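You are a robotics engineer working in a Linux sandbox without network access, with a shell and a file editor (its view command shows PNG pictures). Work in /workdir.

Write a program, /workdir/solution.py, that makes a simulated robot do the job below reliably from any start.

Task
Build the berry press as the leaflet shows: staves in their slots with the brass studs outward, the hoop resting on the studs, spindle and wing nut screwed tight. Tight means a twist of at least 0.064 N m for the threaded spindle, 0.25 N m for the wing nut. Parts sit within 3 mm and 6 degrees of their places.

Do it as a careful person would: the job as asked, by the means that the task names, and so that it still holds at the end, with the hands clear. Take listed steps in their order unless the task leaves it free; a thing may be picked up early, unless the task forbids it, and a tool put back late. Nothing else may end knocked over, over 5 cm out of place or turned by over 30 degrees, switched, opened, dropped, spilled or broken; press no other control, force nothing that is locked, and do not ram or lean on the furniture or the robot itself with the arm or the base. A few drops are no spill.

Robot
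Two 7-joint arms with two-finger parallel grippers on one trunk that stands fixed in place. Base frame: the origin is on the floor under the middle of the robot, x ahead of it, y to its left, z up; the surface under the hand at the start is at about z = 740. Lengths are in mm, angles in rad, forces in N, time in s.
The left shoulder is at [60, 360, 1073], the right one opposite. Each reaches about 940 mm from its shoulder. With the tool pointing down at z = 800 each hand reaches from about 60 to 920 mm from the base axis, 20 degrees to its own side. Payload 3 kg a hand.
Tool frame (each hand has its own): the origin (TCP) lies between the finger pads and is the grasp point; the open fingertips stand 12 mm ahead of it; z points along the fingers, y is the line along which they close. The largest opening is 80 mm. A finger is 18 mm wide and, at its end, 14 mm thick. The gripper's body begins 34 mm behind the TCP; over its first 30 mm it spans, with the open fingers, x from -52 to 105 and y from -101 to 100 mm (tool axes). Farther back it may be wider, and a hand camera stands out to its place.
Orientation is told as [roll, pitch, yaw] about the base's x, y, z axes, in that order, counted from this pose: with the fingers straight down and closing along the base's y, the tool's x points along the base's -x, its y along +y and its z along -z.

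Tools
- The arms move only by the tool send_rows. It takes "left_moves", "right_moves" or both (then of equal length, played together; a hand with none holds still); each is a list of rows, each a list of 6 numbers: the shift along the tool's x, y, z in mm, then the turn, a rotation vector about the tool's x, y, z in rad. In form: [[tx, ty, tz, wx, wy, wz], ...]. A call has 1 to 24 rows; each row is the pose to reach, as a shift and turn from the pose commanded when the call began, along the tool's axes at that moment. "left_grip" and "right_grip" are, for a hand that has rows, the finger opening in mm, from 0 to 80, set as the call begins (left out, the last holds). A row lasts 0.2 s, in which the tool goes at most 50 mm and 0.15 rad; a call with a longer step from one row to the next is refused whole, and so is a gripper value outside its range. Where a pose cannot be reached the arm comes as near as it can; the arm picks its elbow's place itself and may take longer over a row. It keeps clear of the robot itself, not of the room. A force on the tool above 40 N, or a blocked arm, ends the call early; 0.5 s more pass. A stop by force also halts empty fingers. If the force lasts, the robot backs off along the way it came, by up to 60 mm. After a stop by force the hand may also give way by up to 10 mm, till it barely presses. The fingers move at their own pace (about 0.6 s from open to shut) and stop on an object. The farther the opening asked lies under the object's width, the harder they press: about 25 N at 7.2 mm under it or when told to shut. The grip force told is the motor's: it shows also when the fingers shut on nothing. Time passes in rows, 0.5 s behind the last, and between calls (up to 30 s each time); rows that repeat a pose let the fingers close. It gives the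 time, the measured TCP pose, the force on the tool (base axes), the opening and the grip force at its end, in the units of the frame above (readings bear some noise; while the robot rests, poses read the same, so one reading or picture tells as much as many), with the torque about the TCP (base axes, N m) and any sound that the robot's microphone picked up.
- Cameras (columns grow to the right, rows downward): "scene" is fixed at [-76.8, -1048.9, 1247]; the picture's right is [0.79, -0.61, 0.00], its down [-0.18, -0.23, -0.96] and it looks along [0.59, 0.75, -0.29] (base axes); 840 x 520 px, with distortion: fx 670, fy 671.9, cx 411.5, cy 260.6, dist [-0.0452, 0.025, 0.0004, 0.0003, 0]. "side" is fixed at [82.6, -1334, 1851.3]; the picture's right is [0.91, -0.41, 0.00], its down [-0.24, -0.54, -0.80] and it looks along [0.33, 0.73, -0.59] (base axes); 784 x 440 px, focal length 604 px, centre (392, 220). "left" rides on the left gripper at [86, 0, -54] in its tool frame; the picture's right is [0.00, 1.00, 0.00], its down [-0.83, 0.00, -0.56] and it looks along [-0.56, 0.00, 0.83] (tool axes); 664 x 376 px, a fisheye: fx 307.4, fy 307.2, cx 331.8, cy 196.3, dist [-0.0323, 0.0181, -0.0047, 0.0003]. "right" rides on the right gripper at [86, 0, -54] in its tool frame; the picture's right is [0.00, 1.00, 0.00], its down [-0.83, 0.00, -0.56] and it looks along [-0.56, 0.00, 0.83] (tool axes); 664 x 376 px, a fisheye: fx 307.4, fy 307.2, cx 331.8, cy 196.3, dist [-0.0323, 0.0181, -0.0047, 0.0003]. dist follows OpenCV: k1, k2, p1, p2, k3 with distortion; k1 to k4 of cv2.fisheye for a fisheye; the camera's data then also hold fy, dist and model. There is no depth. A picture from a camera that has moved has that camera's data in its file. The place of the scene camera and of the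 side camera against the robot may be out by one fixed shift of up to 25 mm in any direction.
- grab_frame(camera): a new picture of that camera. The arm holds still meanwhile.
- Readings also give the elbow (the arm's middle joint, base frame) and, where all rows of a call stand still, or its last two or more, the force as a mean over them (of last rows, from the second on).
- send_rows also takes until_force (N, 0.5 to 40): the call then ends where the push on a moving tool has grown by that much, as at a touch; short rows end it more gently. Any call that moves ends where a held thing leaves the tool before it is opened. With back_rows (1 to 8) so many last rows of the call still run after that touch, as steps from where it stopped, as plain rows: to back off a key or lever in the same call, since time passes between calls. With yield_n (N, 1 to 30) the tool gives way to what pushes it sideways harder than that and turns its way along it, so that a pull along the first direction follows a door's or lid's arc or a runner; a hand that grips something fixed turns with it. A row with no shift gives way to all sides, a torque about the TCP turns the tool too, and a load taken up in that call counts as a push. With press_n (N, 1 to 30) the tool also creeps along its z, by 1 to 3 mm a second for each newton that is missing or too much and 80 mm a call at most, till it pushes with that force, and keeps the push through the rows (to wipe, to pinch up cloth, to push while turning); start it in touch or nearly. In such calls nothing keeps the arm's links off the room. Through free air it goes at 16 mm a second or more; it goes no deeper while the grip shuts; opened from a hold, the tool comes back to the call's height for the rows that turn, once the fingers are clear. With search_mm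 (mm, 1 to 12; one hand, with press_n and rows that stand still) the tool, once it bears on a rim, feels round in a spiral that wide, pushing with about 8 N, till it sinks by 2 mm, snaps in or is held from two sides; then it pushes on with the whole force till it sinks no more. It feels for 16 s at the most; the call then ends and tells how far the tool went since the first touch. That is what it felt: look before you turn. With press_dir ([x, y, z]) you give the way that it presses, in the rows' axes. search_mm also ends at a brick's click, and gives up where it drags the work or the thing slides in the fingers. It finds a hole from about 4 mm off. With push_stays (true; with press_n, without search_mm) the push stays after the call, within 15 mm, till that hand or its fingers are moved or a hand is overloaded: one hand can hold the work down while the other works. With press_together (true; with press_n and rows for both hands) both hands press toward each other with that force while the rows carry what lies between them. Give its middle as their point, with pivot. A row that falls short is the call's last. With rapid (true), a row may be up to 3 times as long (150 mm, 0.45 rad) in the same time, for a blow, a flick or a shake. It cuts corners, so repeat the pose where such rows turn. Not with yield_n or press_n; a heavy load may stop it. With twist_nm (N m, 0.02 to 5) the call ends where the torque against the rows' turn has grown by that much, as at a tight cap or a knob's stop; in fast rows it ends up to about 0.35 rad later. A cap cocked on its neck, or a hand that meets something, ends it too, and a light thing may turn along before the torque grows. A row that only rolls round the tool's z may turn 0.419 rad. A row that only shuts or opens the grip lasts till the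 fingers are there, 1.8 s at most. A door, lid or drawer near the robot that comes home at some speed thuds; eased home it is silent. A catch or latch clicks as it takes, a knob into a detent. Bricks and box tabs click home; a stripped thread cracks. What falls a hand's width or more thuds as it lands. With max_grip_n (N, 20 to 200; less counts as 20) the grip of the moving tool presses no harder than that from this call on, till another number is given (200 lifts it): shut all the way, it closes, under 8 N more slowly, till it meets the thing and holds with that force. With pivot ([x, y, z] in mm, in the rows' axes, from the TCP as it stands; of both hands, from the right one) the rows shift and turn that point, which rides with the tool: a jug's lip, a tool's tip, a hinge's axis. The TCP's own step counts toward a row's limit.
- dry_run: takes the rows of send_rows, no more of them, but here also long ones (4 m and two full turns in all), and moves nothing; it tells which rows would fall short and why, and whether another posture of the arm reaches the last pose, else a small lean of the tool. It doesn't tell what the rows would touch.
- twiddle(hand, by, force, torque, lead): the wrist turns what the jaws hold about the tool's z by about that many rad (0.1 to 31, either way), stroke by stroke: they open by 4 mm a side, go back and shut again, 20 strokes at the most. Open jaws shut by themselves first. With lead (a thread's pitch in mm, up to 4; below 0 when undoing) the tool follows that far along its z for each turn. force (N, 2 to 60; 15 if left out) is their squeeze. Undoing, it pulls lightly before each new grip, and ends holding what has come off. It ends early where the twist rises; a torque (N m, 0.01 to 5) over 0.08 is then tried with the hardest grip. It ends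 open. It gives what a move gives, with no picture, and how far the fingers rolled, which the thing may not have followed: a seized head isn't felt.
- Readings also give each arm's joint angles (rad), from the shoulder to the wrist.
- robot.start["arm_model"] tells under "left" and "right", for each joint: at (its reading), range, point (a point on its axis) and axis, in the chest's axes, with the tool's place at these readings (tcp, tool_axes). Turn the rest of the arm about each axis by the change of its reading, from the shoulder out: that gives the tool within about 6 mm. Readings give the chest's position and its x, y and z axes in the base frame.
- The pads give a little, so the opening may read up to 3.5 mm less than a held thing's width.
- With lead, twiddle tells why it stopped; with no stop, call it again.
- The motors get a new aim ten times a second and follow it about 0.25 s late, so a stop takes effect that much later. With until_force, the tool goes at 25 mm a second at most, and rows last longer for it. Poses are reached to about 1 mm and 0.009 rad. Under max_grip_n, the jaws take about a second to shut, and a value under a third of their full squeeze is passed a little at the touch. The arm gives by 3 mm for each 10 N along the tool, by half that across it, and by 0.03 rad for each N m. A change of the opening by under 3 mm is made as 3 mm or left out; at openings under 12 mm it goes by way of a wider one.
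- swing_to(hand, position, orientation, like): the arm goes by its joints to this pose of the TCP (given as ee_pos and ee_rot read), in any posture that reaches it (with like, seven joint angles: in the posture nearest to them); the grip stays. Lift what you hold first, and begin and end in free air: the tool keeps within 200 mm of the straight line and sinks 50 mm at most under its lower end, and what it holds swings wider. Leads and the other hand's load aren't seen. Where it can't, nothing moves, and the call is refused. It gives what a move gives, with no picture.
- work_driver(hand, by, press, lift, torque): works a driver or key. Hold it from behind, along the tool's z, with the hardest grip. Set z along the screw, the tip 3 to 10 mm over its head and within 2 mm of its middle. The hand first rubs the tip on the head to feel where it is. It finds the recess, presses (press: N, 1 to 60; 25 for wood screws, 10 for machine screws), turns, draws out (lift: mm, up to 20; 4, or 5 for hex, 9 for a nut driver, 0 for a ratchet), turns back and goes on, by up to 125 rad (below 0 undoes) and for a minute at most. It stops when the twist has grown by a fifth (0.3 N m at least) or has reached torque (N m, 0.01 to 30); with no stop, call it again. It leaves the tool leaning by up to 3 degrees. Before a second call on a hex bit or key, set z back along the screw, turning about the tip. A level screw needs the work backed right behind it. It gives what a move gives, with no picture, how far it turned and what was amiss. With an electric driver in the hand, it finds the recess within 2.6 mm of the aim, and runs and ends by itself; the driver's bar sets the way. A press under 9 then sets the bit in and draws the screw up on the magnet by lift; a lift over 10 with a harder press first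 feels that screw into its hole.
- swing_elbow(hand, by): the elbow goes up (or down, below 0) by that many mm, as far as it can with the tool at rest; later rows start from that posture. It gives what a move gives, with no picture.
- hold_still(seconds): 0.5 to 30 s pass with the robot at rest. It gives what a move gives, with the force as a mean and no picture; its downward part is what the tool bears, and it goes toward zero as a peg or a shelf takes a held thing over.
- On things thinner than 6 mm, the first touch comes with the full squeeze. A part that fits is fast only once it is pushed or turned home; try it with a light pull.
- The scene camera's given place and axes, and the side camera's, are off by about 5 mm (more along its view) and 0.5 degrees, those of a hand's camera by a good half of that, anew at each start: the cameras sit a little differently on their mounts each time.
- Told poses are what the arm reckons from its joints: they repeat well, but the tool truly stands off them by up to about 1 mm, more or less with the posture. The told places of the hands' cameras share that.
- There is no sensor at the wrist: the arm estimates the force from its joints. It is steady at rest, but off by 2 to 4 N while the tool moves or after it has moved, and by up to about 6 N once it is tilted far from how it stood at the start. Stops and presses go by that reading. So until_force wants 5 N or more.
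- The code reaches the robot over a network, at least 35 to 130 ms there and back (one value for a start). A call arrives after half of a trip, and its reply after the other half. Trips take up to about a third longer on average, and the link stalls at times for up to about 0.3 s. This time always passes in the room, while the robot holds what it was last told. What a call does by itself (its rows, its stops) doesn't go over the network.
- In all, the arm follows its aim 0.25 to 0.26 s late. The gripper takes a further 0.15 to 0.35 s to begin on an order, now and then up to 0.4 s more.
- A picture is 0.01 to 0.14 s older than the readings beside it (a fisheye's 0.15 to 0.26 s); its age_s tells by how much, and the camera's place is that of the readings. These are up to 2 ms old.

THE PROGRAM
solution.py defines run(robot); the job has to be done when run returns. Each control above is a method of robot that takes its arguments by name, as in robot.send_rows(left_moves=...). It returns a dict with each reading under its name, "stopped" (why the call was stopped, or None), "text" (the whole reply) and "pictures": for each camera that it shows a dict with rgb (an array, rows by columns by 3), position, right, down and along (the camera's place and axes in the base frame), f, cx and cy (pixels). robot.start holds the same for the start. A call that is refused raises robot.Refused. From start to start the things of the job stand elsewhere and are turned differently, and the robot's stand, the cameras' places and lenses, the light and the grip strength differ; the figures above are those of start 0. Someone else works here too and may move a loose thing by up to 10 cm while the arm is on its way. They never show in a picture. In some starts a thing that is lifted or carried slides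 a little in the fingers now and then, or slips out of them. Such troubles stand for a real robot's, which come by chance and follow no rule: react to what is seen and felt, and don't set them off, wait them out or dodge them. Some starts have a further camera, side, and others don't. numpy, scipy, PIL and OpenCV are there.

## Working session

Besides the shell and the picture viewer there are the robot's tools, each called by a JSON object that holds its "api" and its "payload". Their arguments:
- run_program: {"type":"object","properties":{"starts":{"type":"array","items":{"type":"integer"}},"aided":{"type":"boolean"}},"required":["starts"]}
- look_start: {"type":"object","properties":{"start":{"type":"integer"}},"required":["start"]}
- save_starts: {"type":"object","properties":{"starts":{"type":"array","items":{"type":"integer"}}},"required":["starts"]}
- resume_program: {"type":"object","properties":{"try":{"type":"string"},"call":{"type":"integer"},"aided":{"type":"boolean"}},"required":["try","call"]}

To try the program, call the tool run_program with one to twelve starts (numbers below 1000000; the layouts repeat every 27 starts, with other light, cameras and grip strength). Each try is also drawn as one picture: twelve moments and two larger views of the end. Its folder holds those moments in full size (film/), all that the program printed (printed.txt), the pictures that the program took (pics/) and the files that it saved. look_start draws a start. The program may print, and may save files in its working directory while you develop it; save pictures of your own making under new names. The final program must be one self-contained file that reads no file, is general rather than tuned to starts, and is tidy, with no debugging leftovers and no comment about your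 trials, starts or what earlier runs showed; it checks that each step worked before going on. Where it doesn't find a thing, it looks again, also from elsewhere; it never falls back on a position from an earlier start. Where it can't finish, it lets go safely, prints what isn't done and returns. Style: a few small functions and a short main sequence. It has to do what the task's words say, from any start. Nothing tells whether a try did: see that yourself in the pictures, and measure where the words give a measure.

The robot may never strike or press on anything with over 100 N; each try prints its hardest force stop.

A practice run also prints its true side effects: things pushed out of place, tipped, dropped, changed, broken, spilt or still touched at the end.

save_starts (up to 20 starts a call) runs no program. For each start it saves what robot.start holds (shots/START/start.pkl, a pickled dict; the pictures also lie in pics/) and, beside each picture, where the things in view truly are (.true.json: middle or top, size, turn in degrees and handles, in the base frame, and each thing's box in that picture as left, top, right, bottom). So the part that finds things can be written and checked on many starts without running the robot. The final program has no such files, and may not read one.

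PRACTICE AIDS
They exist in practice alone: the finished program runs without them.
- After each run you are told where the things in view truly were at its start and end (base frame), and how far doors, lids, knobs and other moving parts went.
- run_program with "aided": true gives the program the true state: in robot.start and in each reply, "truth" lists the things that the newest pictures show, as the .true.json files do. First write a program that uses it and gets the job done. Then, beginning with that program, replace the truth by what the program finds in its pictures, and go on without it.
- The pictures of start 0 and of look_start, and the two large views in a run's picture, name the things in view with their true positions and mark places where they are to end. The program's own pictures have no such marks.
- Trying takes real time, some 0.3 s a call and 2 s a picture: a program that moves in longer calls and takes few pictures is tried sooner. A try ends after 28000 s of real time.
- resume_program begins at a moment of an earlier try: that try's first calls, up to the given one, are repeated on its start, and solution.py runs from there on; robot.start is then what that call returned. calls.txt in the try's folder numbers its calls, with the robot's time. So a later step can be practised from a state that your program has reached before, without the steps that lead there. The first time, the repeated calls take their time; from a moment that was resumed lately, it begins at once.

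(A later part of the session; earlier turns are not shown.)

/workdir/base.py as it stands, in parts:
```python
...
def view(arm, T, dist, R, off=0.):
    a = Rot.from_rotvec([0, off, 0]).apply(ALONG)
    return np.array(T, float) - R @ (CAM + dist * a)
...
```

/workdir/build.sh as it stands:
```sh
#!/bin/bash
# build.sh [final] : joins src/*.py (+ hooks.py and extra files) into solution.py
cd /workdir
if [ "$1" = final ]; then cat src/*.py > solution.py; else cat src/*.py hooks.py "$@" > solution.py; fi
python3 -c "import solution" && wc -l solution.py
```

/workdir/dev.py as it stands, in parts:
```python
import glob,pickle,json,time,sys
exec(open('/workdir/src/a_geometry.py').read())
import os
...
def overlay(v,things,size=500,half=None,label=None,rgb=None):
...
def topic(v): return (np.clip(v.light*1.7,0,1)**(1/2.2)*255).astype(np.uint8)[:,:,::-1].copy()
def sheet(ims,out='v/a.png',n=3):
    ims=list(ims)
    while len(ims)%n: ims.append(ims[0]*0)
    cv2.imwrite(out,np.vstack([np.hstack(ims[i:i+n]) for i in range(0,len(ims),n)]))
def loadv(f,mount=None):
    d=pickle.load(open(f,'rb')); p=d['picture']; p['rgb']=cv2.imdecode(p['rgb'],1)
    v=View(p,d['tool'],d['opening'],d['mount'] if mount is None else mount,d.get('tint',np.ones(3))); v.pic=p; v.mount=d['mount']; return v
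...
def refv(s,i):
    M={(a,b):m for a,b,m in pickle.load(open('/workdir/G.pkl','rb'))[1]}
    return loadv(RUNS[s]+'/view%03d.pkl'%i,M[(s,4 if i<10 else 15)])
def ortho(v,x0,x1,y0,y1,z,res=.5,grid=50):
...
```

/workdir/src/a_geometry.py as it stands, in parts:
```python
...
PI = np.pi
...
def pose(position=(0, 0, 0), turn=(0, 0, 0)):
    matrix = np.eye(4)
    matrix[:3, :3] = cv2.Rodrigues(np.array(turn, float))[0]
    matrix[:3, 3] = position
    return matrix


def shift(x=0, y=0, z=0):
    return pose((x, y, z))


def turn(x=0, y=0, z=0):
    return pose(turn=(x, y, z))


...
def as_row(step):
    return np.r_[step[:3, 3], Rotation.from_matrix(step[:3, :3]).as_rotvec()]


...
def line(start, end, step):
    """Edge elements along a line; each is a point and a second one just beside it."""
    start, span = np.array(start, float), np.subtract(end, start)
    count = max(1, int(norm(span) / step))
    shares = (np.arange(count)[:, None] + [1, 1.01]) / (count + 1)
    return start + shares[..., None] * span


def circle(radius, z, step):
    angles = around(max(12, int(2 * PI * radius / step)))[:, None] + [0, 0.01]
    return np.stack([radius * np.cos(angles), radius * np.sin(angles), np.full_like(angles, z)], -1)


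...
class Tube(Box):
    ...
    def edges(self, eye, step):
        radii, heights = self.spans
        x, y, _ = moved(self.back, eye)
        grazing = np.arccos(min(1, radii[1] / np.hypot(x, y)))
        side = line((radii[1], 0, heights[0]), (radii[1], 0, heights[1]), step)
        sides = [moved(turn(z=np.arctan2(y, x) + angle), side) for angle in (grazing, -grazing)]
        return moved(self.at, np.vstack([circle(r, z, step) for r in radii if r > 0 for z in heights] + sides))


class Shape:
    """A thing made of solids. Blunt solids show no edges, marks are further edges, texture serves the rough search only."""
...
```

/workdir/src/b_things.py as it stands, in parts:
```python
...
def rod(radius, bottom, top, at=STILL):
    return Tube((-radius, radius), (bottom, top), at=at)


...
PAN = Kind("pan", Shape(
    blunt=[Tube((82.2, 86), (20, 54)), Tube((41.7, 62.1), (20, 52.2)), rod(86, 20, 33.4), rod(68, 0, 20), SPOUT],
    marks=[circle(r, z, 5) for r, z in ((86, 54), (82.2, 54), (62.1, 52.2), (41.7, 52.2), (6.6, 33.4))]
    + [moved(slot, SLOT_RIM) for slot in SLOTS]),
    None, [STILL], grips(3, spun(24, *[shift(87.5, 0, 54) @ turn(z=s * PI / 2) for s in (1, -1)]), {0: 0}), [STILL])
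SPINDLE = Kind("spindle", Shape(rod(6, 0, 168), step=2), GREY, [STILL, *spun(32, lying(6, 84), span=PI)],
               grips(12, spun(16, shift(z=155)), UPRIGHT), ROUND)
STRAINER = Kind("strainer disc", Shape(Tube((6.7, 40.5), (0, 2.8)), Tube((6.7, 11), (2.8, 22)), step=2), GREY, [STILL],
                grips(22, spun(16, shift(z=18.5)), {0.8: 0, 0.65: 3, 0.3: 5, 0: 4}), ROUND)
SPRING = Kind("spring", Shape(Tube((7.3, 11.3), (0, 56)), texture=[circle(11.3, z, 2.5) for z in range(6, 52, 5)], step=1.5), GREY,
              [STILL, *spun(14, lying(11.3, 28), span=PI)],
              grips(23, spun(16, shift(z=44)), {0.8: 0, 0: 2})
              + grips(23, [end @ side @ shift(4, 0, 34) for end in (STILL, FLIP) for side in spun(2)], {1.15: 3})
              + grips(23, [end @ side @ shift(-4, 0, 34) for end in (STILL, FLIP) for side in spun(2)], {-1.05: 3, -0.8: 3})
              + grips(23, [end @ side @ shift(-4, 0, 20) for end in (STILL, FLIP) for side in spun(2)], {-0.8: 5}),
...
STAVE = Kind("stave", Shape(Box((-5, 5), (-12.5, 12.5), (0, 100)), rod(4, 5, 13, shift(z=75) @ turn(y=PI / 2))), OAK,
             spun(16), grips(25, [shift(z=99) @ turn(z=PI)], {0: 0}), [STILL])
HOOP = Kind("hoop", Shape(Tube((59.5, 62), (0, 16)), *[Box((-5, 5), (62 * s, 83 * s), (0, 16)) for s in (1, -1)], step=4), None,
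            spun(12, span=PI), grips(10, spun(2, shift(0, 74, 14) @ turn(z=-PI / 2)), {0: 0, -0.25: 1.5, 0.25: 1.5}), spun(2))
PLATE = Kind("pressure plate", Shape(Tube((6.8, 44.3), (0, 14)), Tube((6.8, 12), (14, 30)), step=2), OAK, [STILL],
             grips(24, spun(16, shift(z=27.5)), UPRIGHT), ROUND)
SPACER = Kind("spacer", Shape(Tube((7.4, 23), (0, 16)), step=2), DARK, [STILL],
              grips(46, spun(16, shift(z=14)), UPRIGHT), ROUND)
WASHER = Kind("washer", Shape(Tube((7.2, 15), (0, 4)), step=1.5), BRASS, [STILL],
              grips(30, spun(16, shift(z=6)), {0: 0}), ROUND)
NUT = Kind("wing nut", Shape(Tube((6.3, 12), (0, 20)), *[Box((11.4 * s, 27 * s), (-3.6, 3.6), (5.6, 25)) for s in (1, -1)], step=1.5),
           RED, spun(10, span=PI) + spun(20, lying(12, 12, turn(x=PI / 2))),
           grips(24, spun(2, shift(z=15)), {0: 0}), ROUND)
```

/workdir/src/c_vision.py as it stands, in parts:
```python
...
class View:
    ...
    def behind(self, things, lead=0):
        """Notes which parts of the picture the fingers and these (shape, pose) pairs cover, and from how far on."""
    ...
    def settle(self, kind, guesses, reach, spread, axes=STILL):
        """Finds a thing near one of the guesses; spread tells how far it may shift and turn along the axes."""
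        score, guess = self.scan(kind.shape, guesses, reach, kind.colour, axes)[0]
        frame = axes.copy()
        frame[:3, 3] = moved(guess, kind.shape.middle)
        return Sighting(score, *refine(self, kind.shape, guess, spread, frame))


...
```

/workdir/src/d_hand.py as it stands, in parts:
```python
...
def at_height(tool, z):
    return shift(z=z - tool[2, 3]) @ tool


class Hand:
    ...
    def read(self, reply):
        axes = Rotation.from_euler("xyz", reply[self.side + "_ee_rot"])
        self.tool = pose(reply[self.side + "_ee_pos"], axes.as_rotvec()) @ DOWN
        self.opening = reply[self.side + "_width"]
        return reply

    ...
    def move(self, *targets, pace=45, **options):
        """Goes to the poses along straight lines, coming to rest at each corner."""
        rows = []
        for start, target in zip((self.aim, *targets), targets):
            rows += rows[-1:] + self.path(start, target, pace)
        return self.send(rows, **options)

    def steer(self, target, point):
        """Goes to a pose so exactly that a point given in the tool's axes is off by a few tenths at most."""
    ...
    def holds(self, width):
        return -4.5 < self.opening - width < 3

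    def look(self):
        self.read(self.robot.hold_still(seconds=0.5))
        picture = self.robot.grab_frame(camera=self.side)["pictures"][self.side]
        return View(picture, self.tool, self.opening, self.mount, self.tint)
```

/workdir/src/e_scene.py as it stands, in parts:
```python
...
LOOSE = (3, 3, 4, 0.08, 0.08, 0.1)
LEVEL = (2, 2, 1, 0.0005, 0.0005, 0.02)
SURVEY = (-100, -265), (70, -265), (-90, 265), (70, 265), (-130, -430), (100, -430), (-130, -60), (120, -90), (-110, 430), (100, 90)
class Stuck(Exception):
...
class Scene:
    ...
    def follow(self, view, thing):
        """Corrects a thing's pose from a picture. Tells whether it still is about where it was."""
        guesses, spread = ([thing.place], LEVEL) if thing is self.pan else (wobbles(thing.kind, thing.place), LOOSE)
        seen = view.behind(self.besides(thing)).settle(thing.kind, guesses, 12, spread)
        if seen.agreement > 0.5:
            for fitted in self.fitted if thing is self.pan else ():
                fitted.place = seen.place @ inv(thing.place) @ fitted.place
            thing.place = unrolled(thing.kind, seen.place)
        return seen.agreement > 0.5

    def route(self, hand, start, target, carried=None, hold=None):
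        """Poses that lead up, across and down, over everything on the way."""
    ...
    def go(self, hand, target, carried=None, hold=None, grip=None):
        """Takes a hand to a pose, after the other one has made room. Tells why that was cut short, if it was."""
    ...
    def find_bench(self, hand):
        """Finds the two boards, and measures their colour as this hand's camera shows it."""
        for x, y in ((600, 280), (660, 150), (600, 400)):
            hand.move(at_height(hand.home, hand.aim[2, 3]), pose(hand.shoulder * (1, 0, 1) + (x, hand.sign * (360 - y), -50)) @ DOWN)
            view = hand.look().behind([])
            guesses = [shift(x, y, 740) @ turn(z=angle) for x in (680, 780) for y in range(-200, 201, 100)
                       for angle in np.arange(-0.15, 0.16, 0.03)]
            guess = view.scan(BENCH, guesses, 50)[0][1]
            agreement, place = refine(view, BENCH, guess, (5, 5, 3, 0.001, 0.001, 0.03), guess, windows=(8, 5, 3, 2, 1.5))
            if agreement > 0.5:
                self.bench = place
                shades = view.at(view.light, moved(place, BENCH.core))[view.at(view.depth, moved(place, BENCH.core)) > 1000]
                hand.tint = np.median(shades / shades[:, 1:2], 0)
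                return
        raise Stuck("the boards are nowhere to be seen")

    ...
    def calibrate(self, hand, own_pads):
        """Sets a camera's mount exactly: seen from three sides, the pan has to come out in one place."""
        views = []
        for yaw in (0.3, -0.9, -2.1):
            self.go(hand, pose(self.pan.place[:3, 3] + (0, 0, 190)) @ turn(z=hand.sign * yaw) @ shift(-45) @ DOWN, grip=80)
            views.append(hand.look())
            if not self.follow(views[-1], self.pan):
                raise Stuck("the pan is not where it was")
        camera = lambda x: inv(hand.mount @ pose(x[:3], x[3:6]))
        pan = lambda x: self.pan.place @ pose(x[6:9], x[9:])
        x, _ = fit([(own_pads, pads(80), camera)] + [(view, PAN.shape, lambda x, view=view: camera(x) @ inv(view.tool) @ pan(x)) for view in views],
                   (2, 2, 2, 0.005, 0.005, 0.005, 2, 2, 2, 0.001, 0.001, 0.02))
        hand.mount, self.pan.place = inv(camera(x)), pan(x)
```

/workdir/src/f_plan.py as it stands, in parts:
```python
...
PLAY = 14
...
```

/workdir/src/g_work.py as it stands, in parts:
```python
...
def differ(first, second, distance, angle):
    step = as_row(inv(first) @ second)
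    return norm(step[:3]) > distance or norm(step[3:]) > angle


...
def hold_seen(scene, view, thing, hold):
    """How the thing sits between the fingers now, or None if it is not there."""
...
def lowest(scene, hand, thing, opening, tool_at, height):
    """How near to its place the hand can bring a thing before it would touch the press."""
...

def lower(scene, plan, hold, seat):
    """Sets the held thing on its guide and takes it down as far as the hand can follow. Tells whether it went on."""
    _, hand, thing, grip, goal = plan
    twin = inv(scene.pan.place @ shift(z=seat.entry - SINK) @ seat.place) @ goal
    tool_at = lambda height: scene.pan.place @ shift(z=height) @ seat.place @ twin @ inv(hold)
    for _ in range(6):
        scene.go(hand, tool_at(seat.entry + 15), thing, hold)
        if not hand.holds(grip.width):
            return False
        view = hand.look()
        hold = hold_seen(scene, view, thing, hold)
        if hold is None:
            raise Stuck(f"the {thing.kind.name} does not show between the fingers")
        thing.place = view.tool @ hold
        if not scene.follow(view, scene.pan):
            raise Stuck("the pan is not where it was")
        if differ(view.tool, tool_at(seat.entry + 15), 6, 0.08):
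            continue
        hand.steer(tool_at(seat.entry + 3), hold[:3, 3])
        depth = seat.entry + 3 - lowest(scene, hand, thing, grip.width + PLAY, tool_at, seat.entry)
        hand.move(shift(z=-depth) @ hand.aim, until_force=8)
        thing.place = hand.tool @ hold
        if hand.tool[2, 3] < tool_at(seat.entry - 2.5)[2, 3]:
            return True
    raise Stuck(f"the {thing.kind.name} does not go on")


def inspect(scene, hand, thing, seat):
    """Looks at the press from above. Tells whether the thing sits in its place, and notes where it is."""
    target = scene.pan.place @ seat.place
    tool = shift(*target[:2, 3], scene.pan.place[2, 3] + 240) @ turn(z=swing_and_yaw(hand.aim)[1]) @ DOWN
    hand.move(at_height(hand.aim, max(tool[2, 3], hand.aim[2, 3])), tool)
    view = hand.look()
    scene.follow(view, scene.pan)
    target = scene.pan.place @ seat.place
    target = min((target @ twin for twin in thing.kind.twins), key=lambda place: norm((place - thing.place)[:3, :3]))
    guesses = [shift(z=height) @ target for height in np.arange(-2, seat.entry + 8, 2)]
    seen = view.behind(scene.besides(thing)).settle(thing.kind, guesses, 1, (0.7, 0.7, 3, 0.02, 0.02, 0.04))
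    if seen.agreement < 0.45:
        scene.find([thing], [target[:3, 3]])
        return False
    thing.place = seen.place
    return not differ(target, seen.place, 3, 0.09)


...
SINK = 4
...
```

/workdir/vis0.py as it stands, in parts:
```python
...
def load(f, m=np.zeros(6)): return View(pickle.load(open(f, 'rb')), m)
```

View /workdir/runs/019_start66/film.png

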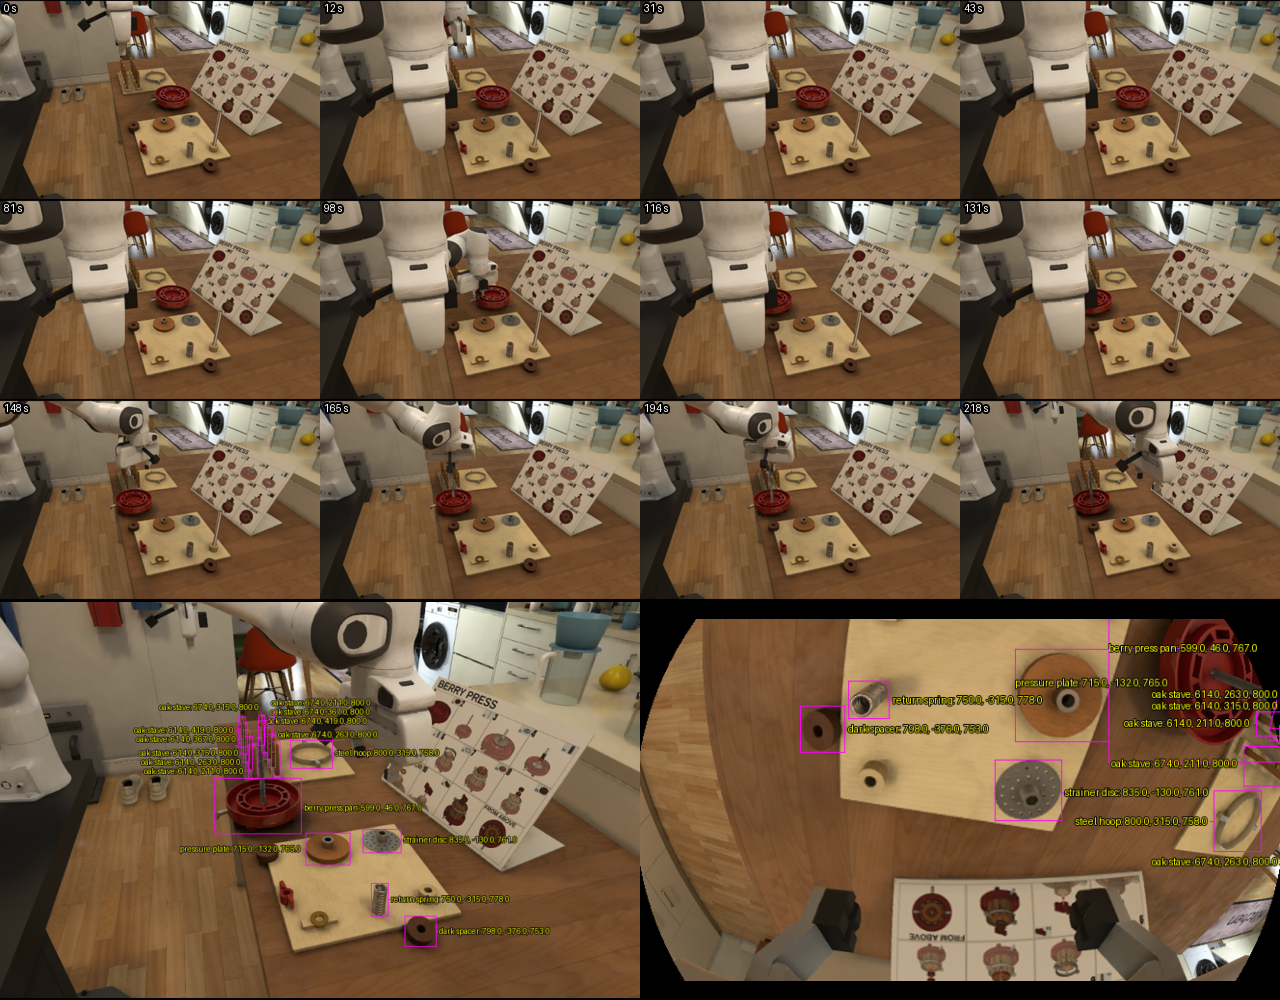

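```bash
cd /workdir && cat > fv.py <<'E'
# fv.py run view... : overlays the fits made on those views
from dev import *
run=glob.glob('runs/%s*'%sys.argv[1])[0]
fits=[]
with open(run+'/fits.pkl','rb') as f:
    while True:
        try: fits.append(pickle.load(f))
        except EOFError: break
KINDS={k.name:k for k in (PAN,SPINDLE,STRAINER,SPRING,STAVE,HOOP,PLATE,SPACER,WASHER,NUT)}
ims=[]
for a in sys.argv[2:]:
    full=a.endswith('f'); i=int(a.rstrip('f'))
    v=loadv(run+'/view%03d.pkl'%i)
    mine=[f for f in fits if f[0]==i and f[1]!='pan'] or [f for f in fits if f[0]==i]
    if full or not mine:
        im=cv2.resize(topic(v)[::-1,::-1][:,144:520],(420,420),interpolation=cv2.INTER_CUBIC); cv2.putText(im,'v%d'%i,(4,16),0,.5,(0,255,255),1); ims.append(im); continue
    for n,name,T,ag,reach in mine:
        v.behind([])
        ims.append(overlay(v,[(KINDS[name].shape,T)],size=420,label='v%d %s r%d %.2f'%(i,name,reach,ag)))
sheet(ims)
E
python3 fv.py 019 17 17f 18 20 21
```

```text
(no output)
```

View /workdir/v/a.png

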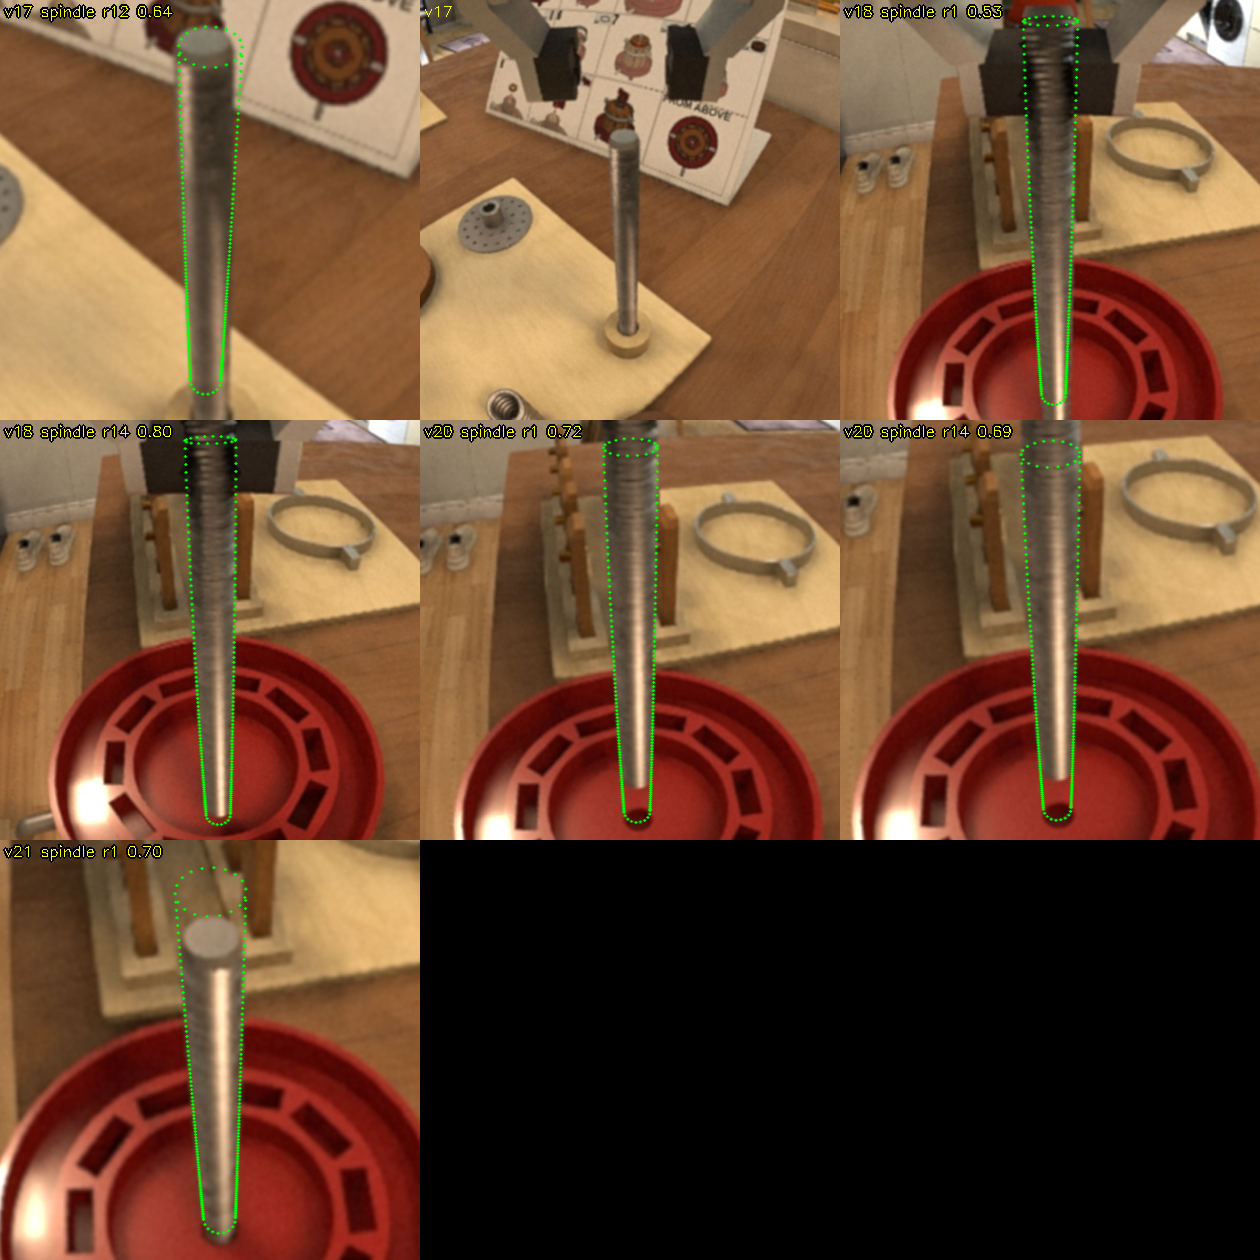

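```bash
cd /workdir && python3 - <<'E'
def sub(f,a,b):
    s=open(f).read(); assert s.count(a)==1,(f,a,s.count(a)); open(f,'w').write(s.replace(a,b))
sub('src/a_geometry.py',"side = line((radii[1], 0, heights[0]), (radii[1], 0, heights[1]), step)","side = line((radii[1], 0, heights[0]), (radii[1], 0, heights[1]), max(step, np.ptp(heights) / 20))")
sub('src/b_things.py',"Shape(rod(6, 0, 168), step=2)","Shape(rod(6, 0, 168), step=1)")
sub('src/e_scene.py',"LEVEL = (2, 2, 1, 0.0005, 0.0005, 0.02)","LEVEL = (2, 2, 1, 0, 0, 0.02)")
sub('src/e_scene.py',"(5, 5, 3, 0.001, 0.001, 0.03)","(5, 5, 3, 0, 0, 0.03)")
sub('src/e_scene.py',"2, 2, 2, 0.001, 0.001, 0.02))","2, 2, 2, 0, 0, 0.02))")
sub('src/e_scene.py',"guesses, spread = ([thing.place], LEVEL) if thing is self.pan else","standing = thing.kind in (PAN, SPINDLE, STAVE) and thing.place[2, 2] > 0.9\n        guesses, spread = ([thing.place], LEVEL) if standing else")
E
cat > t21.py <<'E'
from dev import *
run='runs/019_start66'
def st(i):
    d=pickle.load(open(run+'/view%03d.pkl'%i,'rb')); return loadv(run+'/view%03d.pkl'%i),d
v,d=st(17); P=[p for n,p,f in d['things'] if n=='spindle'][0]
P=pose(P[:3,3]); s=v.behind([]).settle(SPINDLE,[P],12,LEVEL); print(P[:3,3],s.score,s.agreement,s.place[:3,3])
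ims=[overlay(v,[(SPINDLE.shape,s.place)],size=420)]
tool=v.tool@shift(z=50); hold=inv(tool)@s.place; print(as_row(hold))
for i in (18,19,20):
    v,d=st(i); v.behind([])
    axes, spread = v.tool @ turn(x=PI / 2), (2, 2, 1, 0.02, 0.02, 0.06)
    same=v.settle(SPINDLE,[v.tool@hold],1,spread,axes)
    slid=v.settle(SPINDLE,[v.tool @ turn(y=angle) @ hold for angle in np.arange(-0.6, 0.61, 0.03)], 14, spread, axes)
    for s in same,slid: print(i,'%.2f %.2f'%s[:2],as_row(inv(v.tool@hold)@s.place)*[1,1,1,57,57,57])
    ims.append(overlay(v,[(SPINDLE.shape,same.place)],size=420))
v,d=st(21); pan=pose(d['things'][0][1][:3,3]); 
s=v.behind([]).settle(SPINDLE,[pan@shift(z=29.3+h) for h in np.arange(-2,12,2)],1,(0.7, 0.7, 3, 0.02, 0.02, 0.04)); print('%.2f %.2f'%s[:2],as_row(inv(pan)@s.place))
ims.append(overlay(v,[(SPINDLE.shape,s.place)],size=420))
sheet(ims)
E
python3 t21.py
```

```text
[ 843.444 -311.505  750.742] 0.5962985556439453 0.5064993539401365 [ 844.371 -310.518  750.579]
[ 36.921  -0.533 150.697   1.107  -2.691  -0.141]
18 0.46 0.52 [ 0.704 -1.362 -2.24  -1.835  0.936  0.016]
18 0.68 0.82 [-18.77  -19.278   4.022  -6.836   6.337   0.051]
19 0.41 0.57 [ 1.507  0.201 -1.813 -0.092 -0.489 -0.001]
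19 0.67 0.90 [-18.429 -18.412   1.114  -7.163   6.898   0.037]
20 0.39 0.52 [-0.494 -1.619  1.79   0.909 -1.741 -0.013]
20 0.65 0.88 [-18.7   -18.2     1.139  -7.04    6.967   0.025]
0.68 0.48 [-1.505  0.266 30.628 -0.004  0.013 -0.   ]
```

View /workdir/v/a.png

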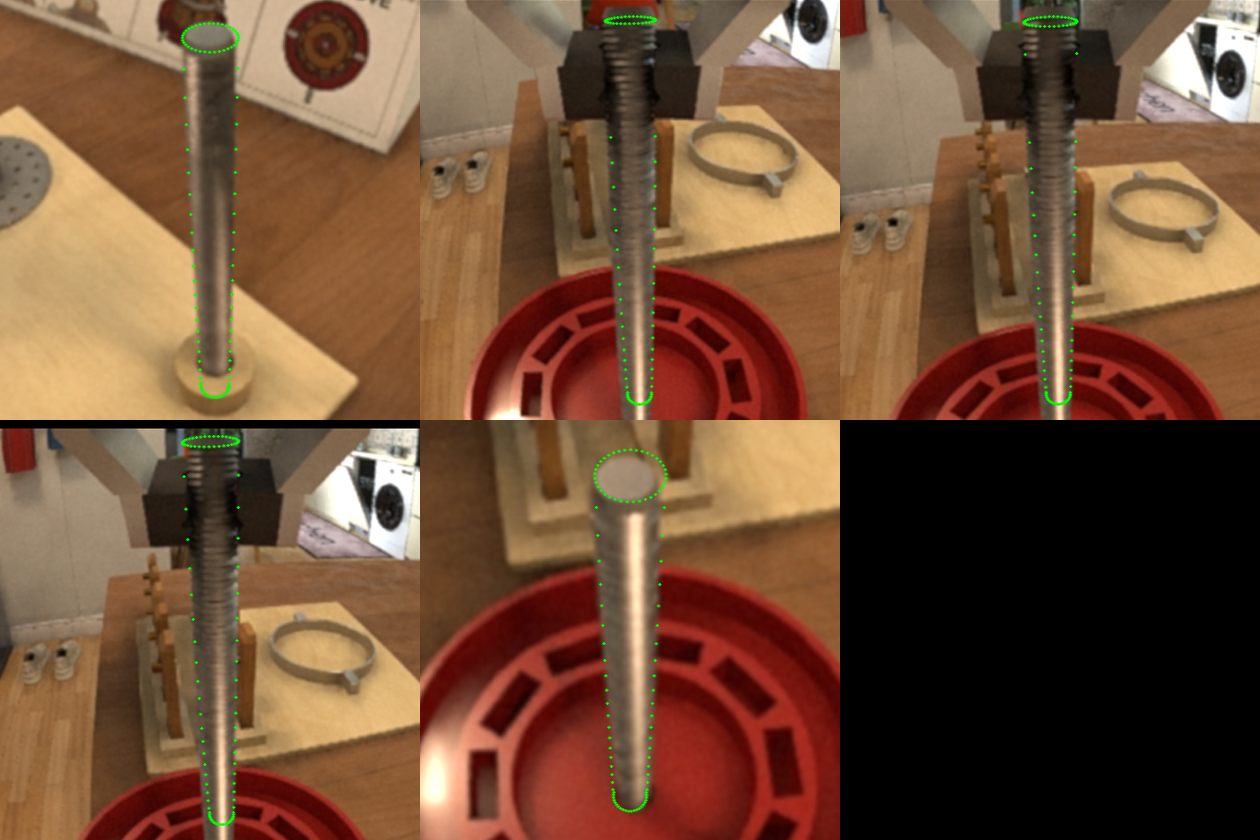

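```bash
cd /workdir && cat > t21.py <<'E'
from dev import *
run='runs/019_start66'
def st(i):
    d=pickle.load(open(run+'/view%03d.pkl'%i,'rb')); return loadv(run+'/view%03d.pkl'%i),d
v,d=st(21); pan=pose(d['things'][0][1][:3,3]); v.behind([])
ims=[]
for r in (4,4.25,4.5,4.75,5):
  for R in (5.8,6):
    sh=Shape(rod(r,165,168),rod(R,0,165.5),step=1)
    sh=Shape(rod(R,0,165.5),marks=[circle(r,168,1)],step=1)
    K=SPINDLE._replace(shape=sh)
    s=v.settle(K,[pan@shift(z=29.3+h) for h in np.arange(-2,6,1)],1,(0.7, 0.7, 3, 0.02, 0.02, 0.0)); print(r,R,'%.2f %.2f'%s[:2],as_row(inv(pan)@s.place))
    if r==4.5 and R==6: 
        ims.append(overlay(v,[(Shape(marks=[circle(r,168,1),circle(R,165.5,1)]),s.place)],size=420,half=35))
v,d=st(20); v.behind([]); P=[p for n,p,f in d['things'] if n=='spindle'][0]
for dz in (0,):
    s=v.settle(SPINDLE,[shift(z=k)@P for k in range(0,26,2)],3,(2,2,2,.02,.02,0)); print(s.place[:3,3])
    ims.append(overlay(v,[(Shape(marks=[circle(6,0,1)]),s.place)],size=420,half=25))
sheet(ims,n=2)
E
python3 t21.py
```

```text
4 5.8 0.67 0.52 [-1.676  0.185 34.694  0.017  0.005  0.   ]
4 6 0.67 0.50 [-1.529  1.017 32.804  0.011  0.007  0.   ]
4.25 5.8 0.68 0.53 [-1.763  0.032 35.195  0.02   0.004  0.   ]
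4.25 6 0.68 0.55 [ 0.26   2.635 32.279  0.019 -0.005  0.   ]
4.5 5.8 0.68 0.59 [-1.75   0.055 34.597  0.019  0.004  0.   ]
4.5 6 0.68 0.60 [ 0.397  1.98  32.329  0.017 -0.007  0.   ]
4.75 5.8 0.68 0.61 [-1.801 -0.13  33.154  0.01   0.006  0.   ]
4.75 6 0.68 0.60 [-1.54   0.922 31.984  0.01   0.005  0.   ]
5 5.8 0.68 0.58 [-1.67   0.705 31.205  0.005  0.008  0.   ]
5 6 0.68 0.67 [ 0.279  1.976 29.833  0.005 -0.003  0.   ]
[623.361  45.139 775.812]
```

View /workdir/v/a.png

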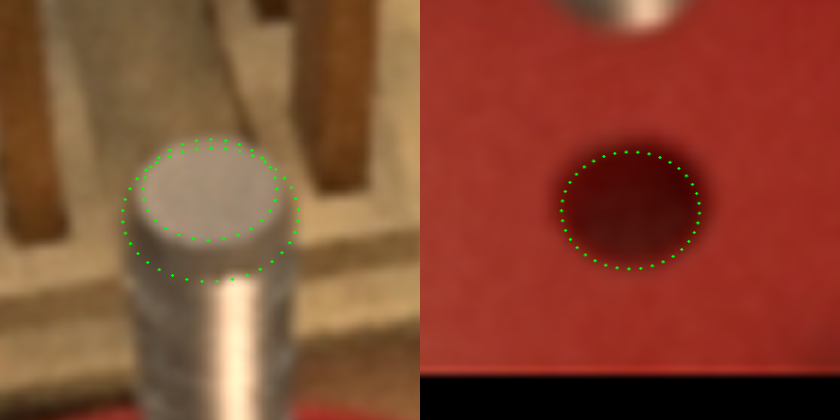

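```bash
cd /workdir && cat > sub.py <<'E'
def sub(f,a,b):
    f='/workdir/'+f; s=open(f).read(); assert s.count(a)==1,(f,a,s.count(a)); open(f,'w').write(s.replace(a,b))
def cut(f,a,b,new):
    f='/workdir/'+f; s=open(f).read(); i=s.index(a); j=s.index(b,i+1) if b else len(s); open(f,'w').write(s[:i]+new+s[j:])
E
python3 - <<'E'
from sub import *
sub('src/b_things.py',"Shape(rod(6, 0, 168), step=1)","Shape(rod(6, 3, 165), rod(4.9, 0, 168), step=1.5)")
cut('src/g_work.py',"def lower(","def inspect(",'''def lower(scene, plan, hold, seat):
    """Sets the held thing on its guide and takes it down as far as the hand can follow. Tells whether it went on."""
    _, hand, thing, grip, goal = plan
    twin = inv(scene.pan.place @ shift(z=seat.entry - SINK) @ seat.place) @ goal
    tool_at = lambda height: scene.pan.place @ shift(z=height) @ seat.place @ twin @ inv(hold)
    hand.move(*scene.route(hand, hand.aim, tool_at(0), thing, hold)[:2])
    for _ in range(7):
        if not hand.holds(grip.width):
            return False
        view = hand.look()
        hold = hold_seen(scene, view, thing, hold)
        if hold is None:
            raise Stuck(f"the {thing.kind.name} does not show between the fingers")
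        thing.place = view.tool @ hold
        if not scene.follow(view, scene.pan):
            raise Stuck("the pan is not where it was")
        near = tool_at(seat.entry + 15)
        if differ(view.tool, near, 8, 0.08):
            above = at_height(near, max(near[2, 3], hand.aim[2, 3]))
            hand.move(above, above)
            hand.move(near, until_force=8)
            continue
        hand.steer(tool_at(seat.entry + 3), hold[:3, 3])
        depth = seat.entry + 3 - lowest(scene, hand, thing, grip.width + PLAY, tool_at, seat.entry)
        hand.move(shift(z=-depth) @ hand.aim, until_force=8)
        thing.place = hand.tool @ hold
        if hand.tool[2, 3] < tool_at(seat.entry - 2.5)[2, 3]:
            return True
        hand.move(near)
    raise Stuck(f"the {thing.kind.name} does not go on")


''')
sub('src/g_work.py',"    hand.move(*scene.route(hand, hand.aim, tool_at(0), thing, hold)[:2])\n","    scene.go(hand, scene.route(hand, hand.aim, tool_at(0), thing, hold)[1], thing, hold)\n")
E
./build.sh
```

```text
998 solution.py
```

{"api": "run_program", "payload": {"starts": [66]}}

```text
start 66: the program ran to its end; ended at 349 s after 135 calls; force stops 0; side effects: none; picture: runs/020_start66/film.png
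truly, at the start (base frame, mm): berry press pan middle [795.0, 39.0, 767.0], turned -85.0 degrees; oak stave middle [614.0, 419.0, 800.0], turned -90.0 degrees; oak stave middle [614.0, 367.0, 800.0], turned -90.0 degrees; oak stave middle [614.0, 315.0, 800.0], turned -90.0 degrees; oak stave middle [614.0, 263.0, 800.0], turned -90.0 degrees; oak stave middle [614.0, 211.0, 800.0], turned -90.0 degrees; oak stave middle [674.0, 419.0, 800.0], turned -90.0 degrees; oak stave middle [674.0, 367.0, 800.0], turned -90.0 degrees; oak stave middle [674.0, 315.0, 800.0], turned -90.0 degrees; oak stave middle [674.0, 263.0, 800.0], turned -90.0 degrees; oak stave middle [674.0, 211.0, 800.0], turned -90.0 degrees; steel hoop middle [800.0, 315.0, 758.0], turned -90.0 degrees; strainer disc middle [835.0, -130.0, 761.0], turned -90.0 degrees; return spring middle [750.0, -315.0, 778.0], turned -90.0 degrees; pressure plate middle [715.0, -132.0, 765.0], turned -90.0 degrees; dark spacer middle [798.0, -376.0, 753.0], turned 103.0 degrees
truly, at the end (base frame, mm): berry press pan middle [608.0, 47.0, 767.0], turned -80.0 degrees; oak stave middle [614.0, 419.0, 800.0], turned -90.0 degrees; oak stave middle [614.0, 367.0, 800.0], turned -90.0 degrees; oak stave middle [614.0, 315.0, 800.0], turned -90.0 degrees; oak stave middle [614.0, 263.0, 800.0], turned -90.0 degrees; oak stave middle [614.0, 211.0, 800.0], turned -90.0 degrees; oak stave middle [674.0, 419.0, 800.0], turned -90.0 degrees; oak stave middle [674.0, 367.0, 800.0], turned -90.0 degrees; oak stave middle [674.0, 315.0, 800.0], turned -90.0 degrees; oak stave middle [674.0, 263.0, 800.0], turned -90.0 degrees; oak stave middle [674.0, 211.0, 800.0], turned -90.0 degrees; steel hoop middle [800.0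, 315.0, 758.0], turned -90.0 degrees; strainer disc middle [624.0, 50.0, 785.0], turned -78.0 degrees; return spring middle [750.0, -315.0, 778.0], turned -90.0 degrees; pressure plate middle [715.0, -132.0, 765.0], turned -90.0 degrees; dark spacer middle [798.0, -376.0, 753.0], turned 103.0 degrees
d [-5.3 -6.4  0.9 -1.5  0.6  0. ]
[81 161s]    v18 pan r12 0.59 0.97 [624.6  49.9 739.6] d [-0.1  0.1 -0.8  0.   0.  -0.1]
[85 168s]    v19 spindle r1 0.64 0.79 [625.2  49.2 788.2] d [ 0.2 -0.2  0.1  0.1 -0.2 -0. ]
[85 168s]    v19 spindle r14 0.69 0.65 [623.   42.  786.7] d [-5.6 -5.  -1.4 -4.1  4.7  0. ]
[85 168s]    v19 pan r12 0.62 0.94 [624.   50.2 740.3] d [ 0.5 -0.4  0.7  0.   0.   0. ]
[91 177s]   steer miss [-0.09 -0.28 -0.06] rot [ 0.1 -0.1 -0.1]
[91 177s]   lowest 0.0 of 4.1
[92 179s]   ! send r F touch [625.2, 56.5, 924.4] [-2.2, 1.0, -2.0] 11.2 
[92 179s]   lowered True height 0.7
[96 184s]    v20 pan r12 0.73 0.96 [624.6  50.  740.2] d [-0.5  0.3 -0.1  0.   0.   0. ]
[96 184s]    v20 spindle r1 0.64 0.83 [624.5  48.5 770.7] d [-0.9 -1.2  1.2 -0.6  0.1 -0. ]
[96 184s] INSPECT spindle True [   0.4    1.5    1.2    0.     0.9 -157.5]
[103 198s]   steer miss [ 0.01 -0.17 -0.12] rot [0.4 0.1 0.2]
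[105 263s]   ! twid l  [624.4, 50.6, 919.5] [-1.3, 0.5, 1.2] 19.5 {'fingers rolled': 18.85, 'strokes': 7}
[106 299s]   ! twid l the twist at the wrist rose to the torque asked for [624.6, 50.3, 918.1] [-0.9, 0.7, -0.9] 19.5 {'fingers rolled': 5.445, 'strokes': 4}
[110 303s]    v21 pan r12 0.75 0.98 [624.8  50.1 740.1] d [-0.2 -0.1 -0.1  0.   0.   0.2]
[110 303s]    v21 spindle r1 0.52 0.64 [625.3  50.2 764. ] d [ 0.4 -0.3  2.3 -0.1 -0.1 -0. ]
[110 303s] INSPECT spindle True [  -0.5    0.1    2.3   -0.2    0.  -157.5]
[110 303s] plan strainer disc right cost 1.3 at [ 834. -133.  750.] lean 0.81>0.80 wound 0.7>0.5
[117 318s]    v22 strainer disc r12 0.67 0.65 [ 834.9 -129.4  751.5] d [ 0.9  3.1  1.8  0.6  0.8 -1.8]
[120 322s]   took, opening 21.7 off [ 0.4 -1.3 -1.1  0.  -0.3  0.1]
[124 328s]    v23 strainer disc r1 0.36 0.68 [623.8  48.5 945.6] d [-1.  -1.  -0.5 -0.4  0.1  0. ]
[124 328s]    v23 strainer disc r14 0.41 0.56 [624.4  48.  941.2] d [ -0.4  -1.6  -4.9 -10.7  -7.6  -0.2]
[124 328s]    v23 pan r12 0.25 0.98 [624.3  50.8 740.5] d [ 0.3 -0.7  0.4  0.   0.   0.1]
[130 337s]   steer miss [ 0.32 -0.35  0.01] rot [-0.2 -0.1 -0.1]
[130 337s]   lowest 51.0 of 156.2
[131 343s]   lowered True height 50.5
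[135 348s]    v24 pan r12 0.64 0.98 [624.3  49.9 740. ] d [ 0.1  0.8 -0.6  0.   0.  -0.2]
[135 348s]    v24 strainer disc r1 0.59 0.81 [626.2  48.6 796.6] d [ 1.6 -1.7 23.3 -0.3 -0.9  0.1]
[135 348s] INSPECT strainer disc False [  -1.6    1.7   23.3   -1.4    0.5 -179.9]
[135 348s] plan strainer disc NONE
Not finished: no hand can get at the strainer disc
```

```bash
cd /workdir && python3 fv.py 020 22 23 24 24f 21 && cut -c1-150 runs/020_start66/printed.txt | sed -n 26,32p
```

```text
[70 146s]    v16 pan r12 0.79 0.93 [624.7  49.9 739.9] d [-0.2 -0.5 -0.2  0.   0.   0. ]
[70 146s] calibrated right [-0.3 -0.3  0.1 -0.2  0.1 -0. ] pan [ 624.5   49.9  740.4   -0.    -0.  -169.8]
[70 146s] plan spindle right cost 1.2 at [ 844. -311.  749.] lean 0.25>0.25 wound 0.0>0.1
[74 151s]    v17 spindle r12 0.61 0.55 [ 850.4 -304.5  749.8] d [ 6.3  7.   0.5  0.   0.  -0. ]
[77 155s]   took, opening 11.2 off [-0.6 -0.3  0.1 -0.  -0.  -0.1]
[81 161s]    v18 spindle r1 0.48 0.55 [624.4  48.6 865. ] d [-0.3 -0.5  0.4  0.  -0.5 -0. ]
[81 161s]    v18 spindle r14 0.58 0.79 [623.4  40.8 865.6] d [-5.3 -6.4  0.9 -1.5  0.6  0. ]
```

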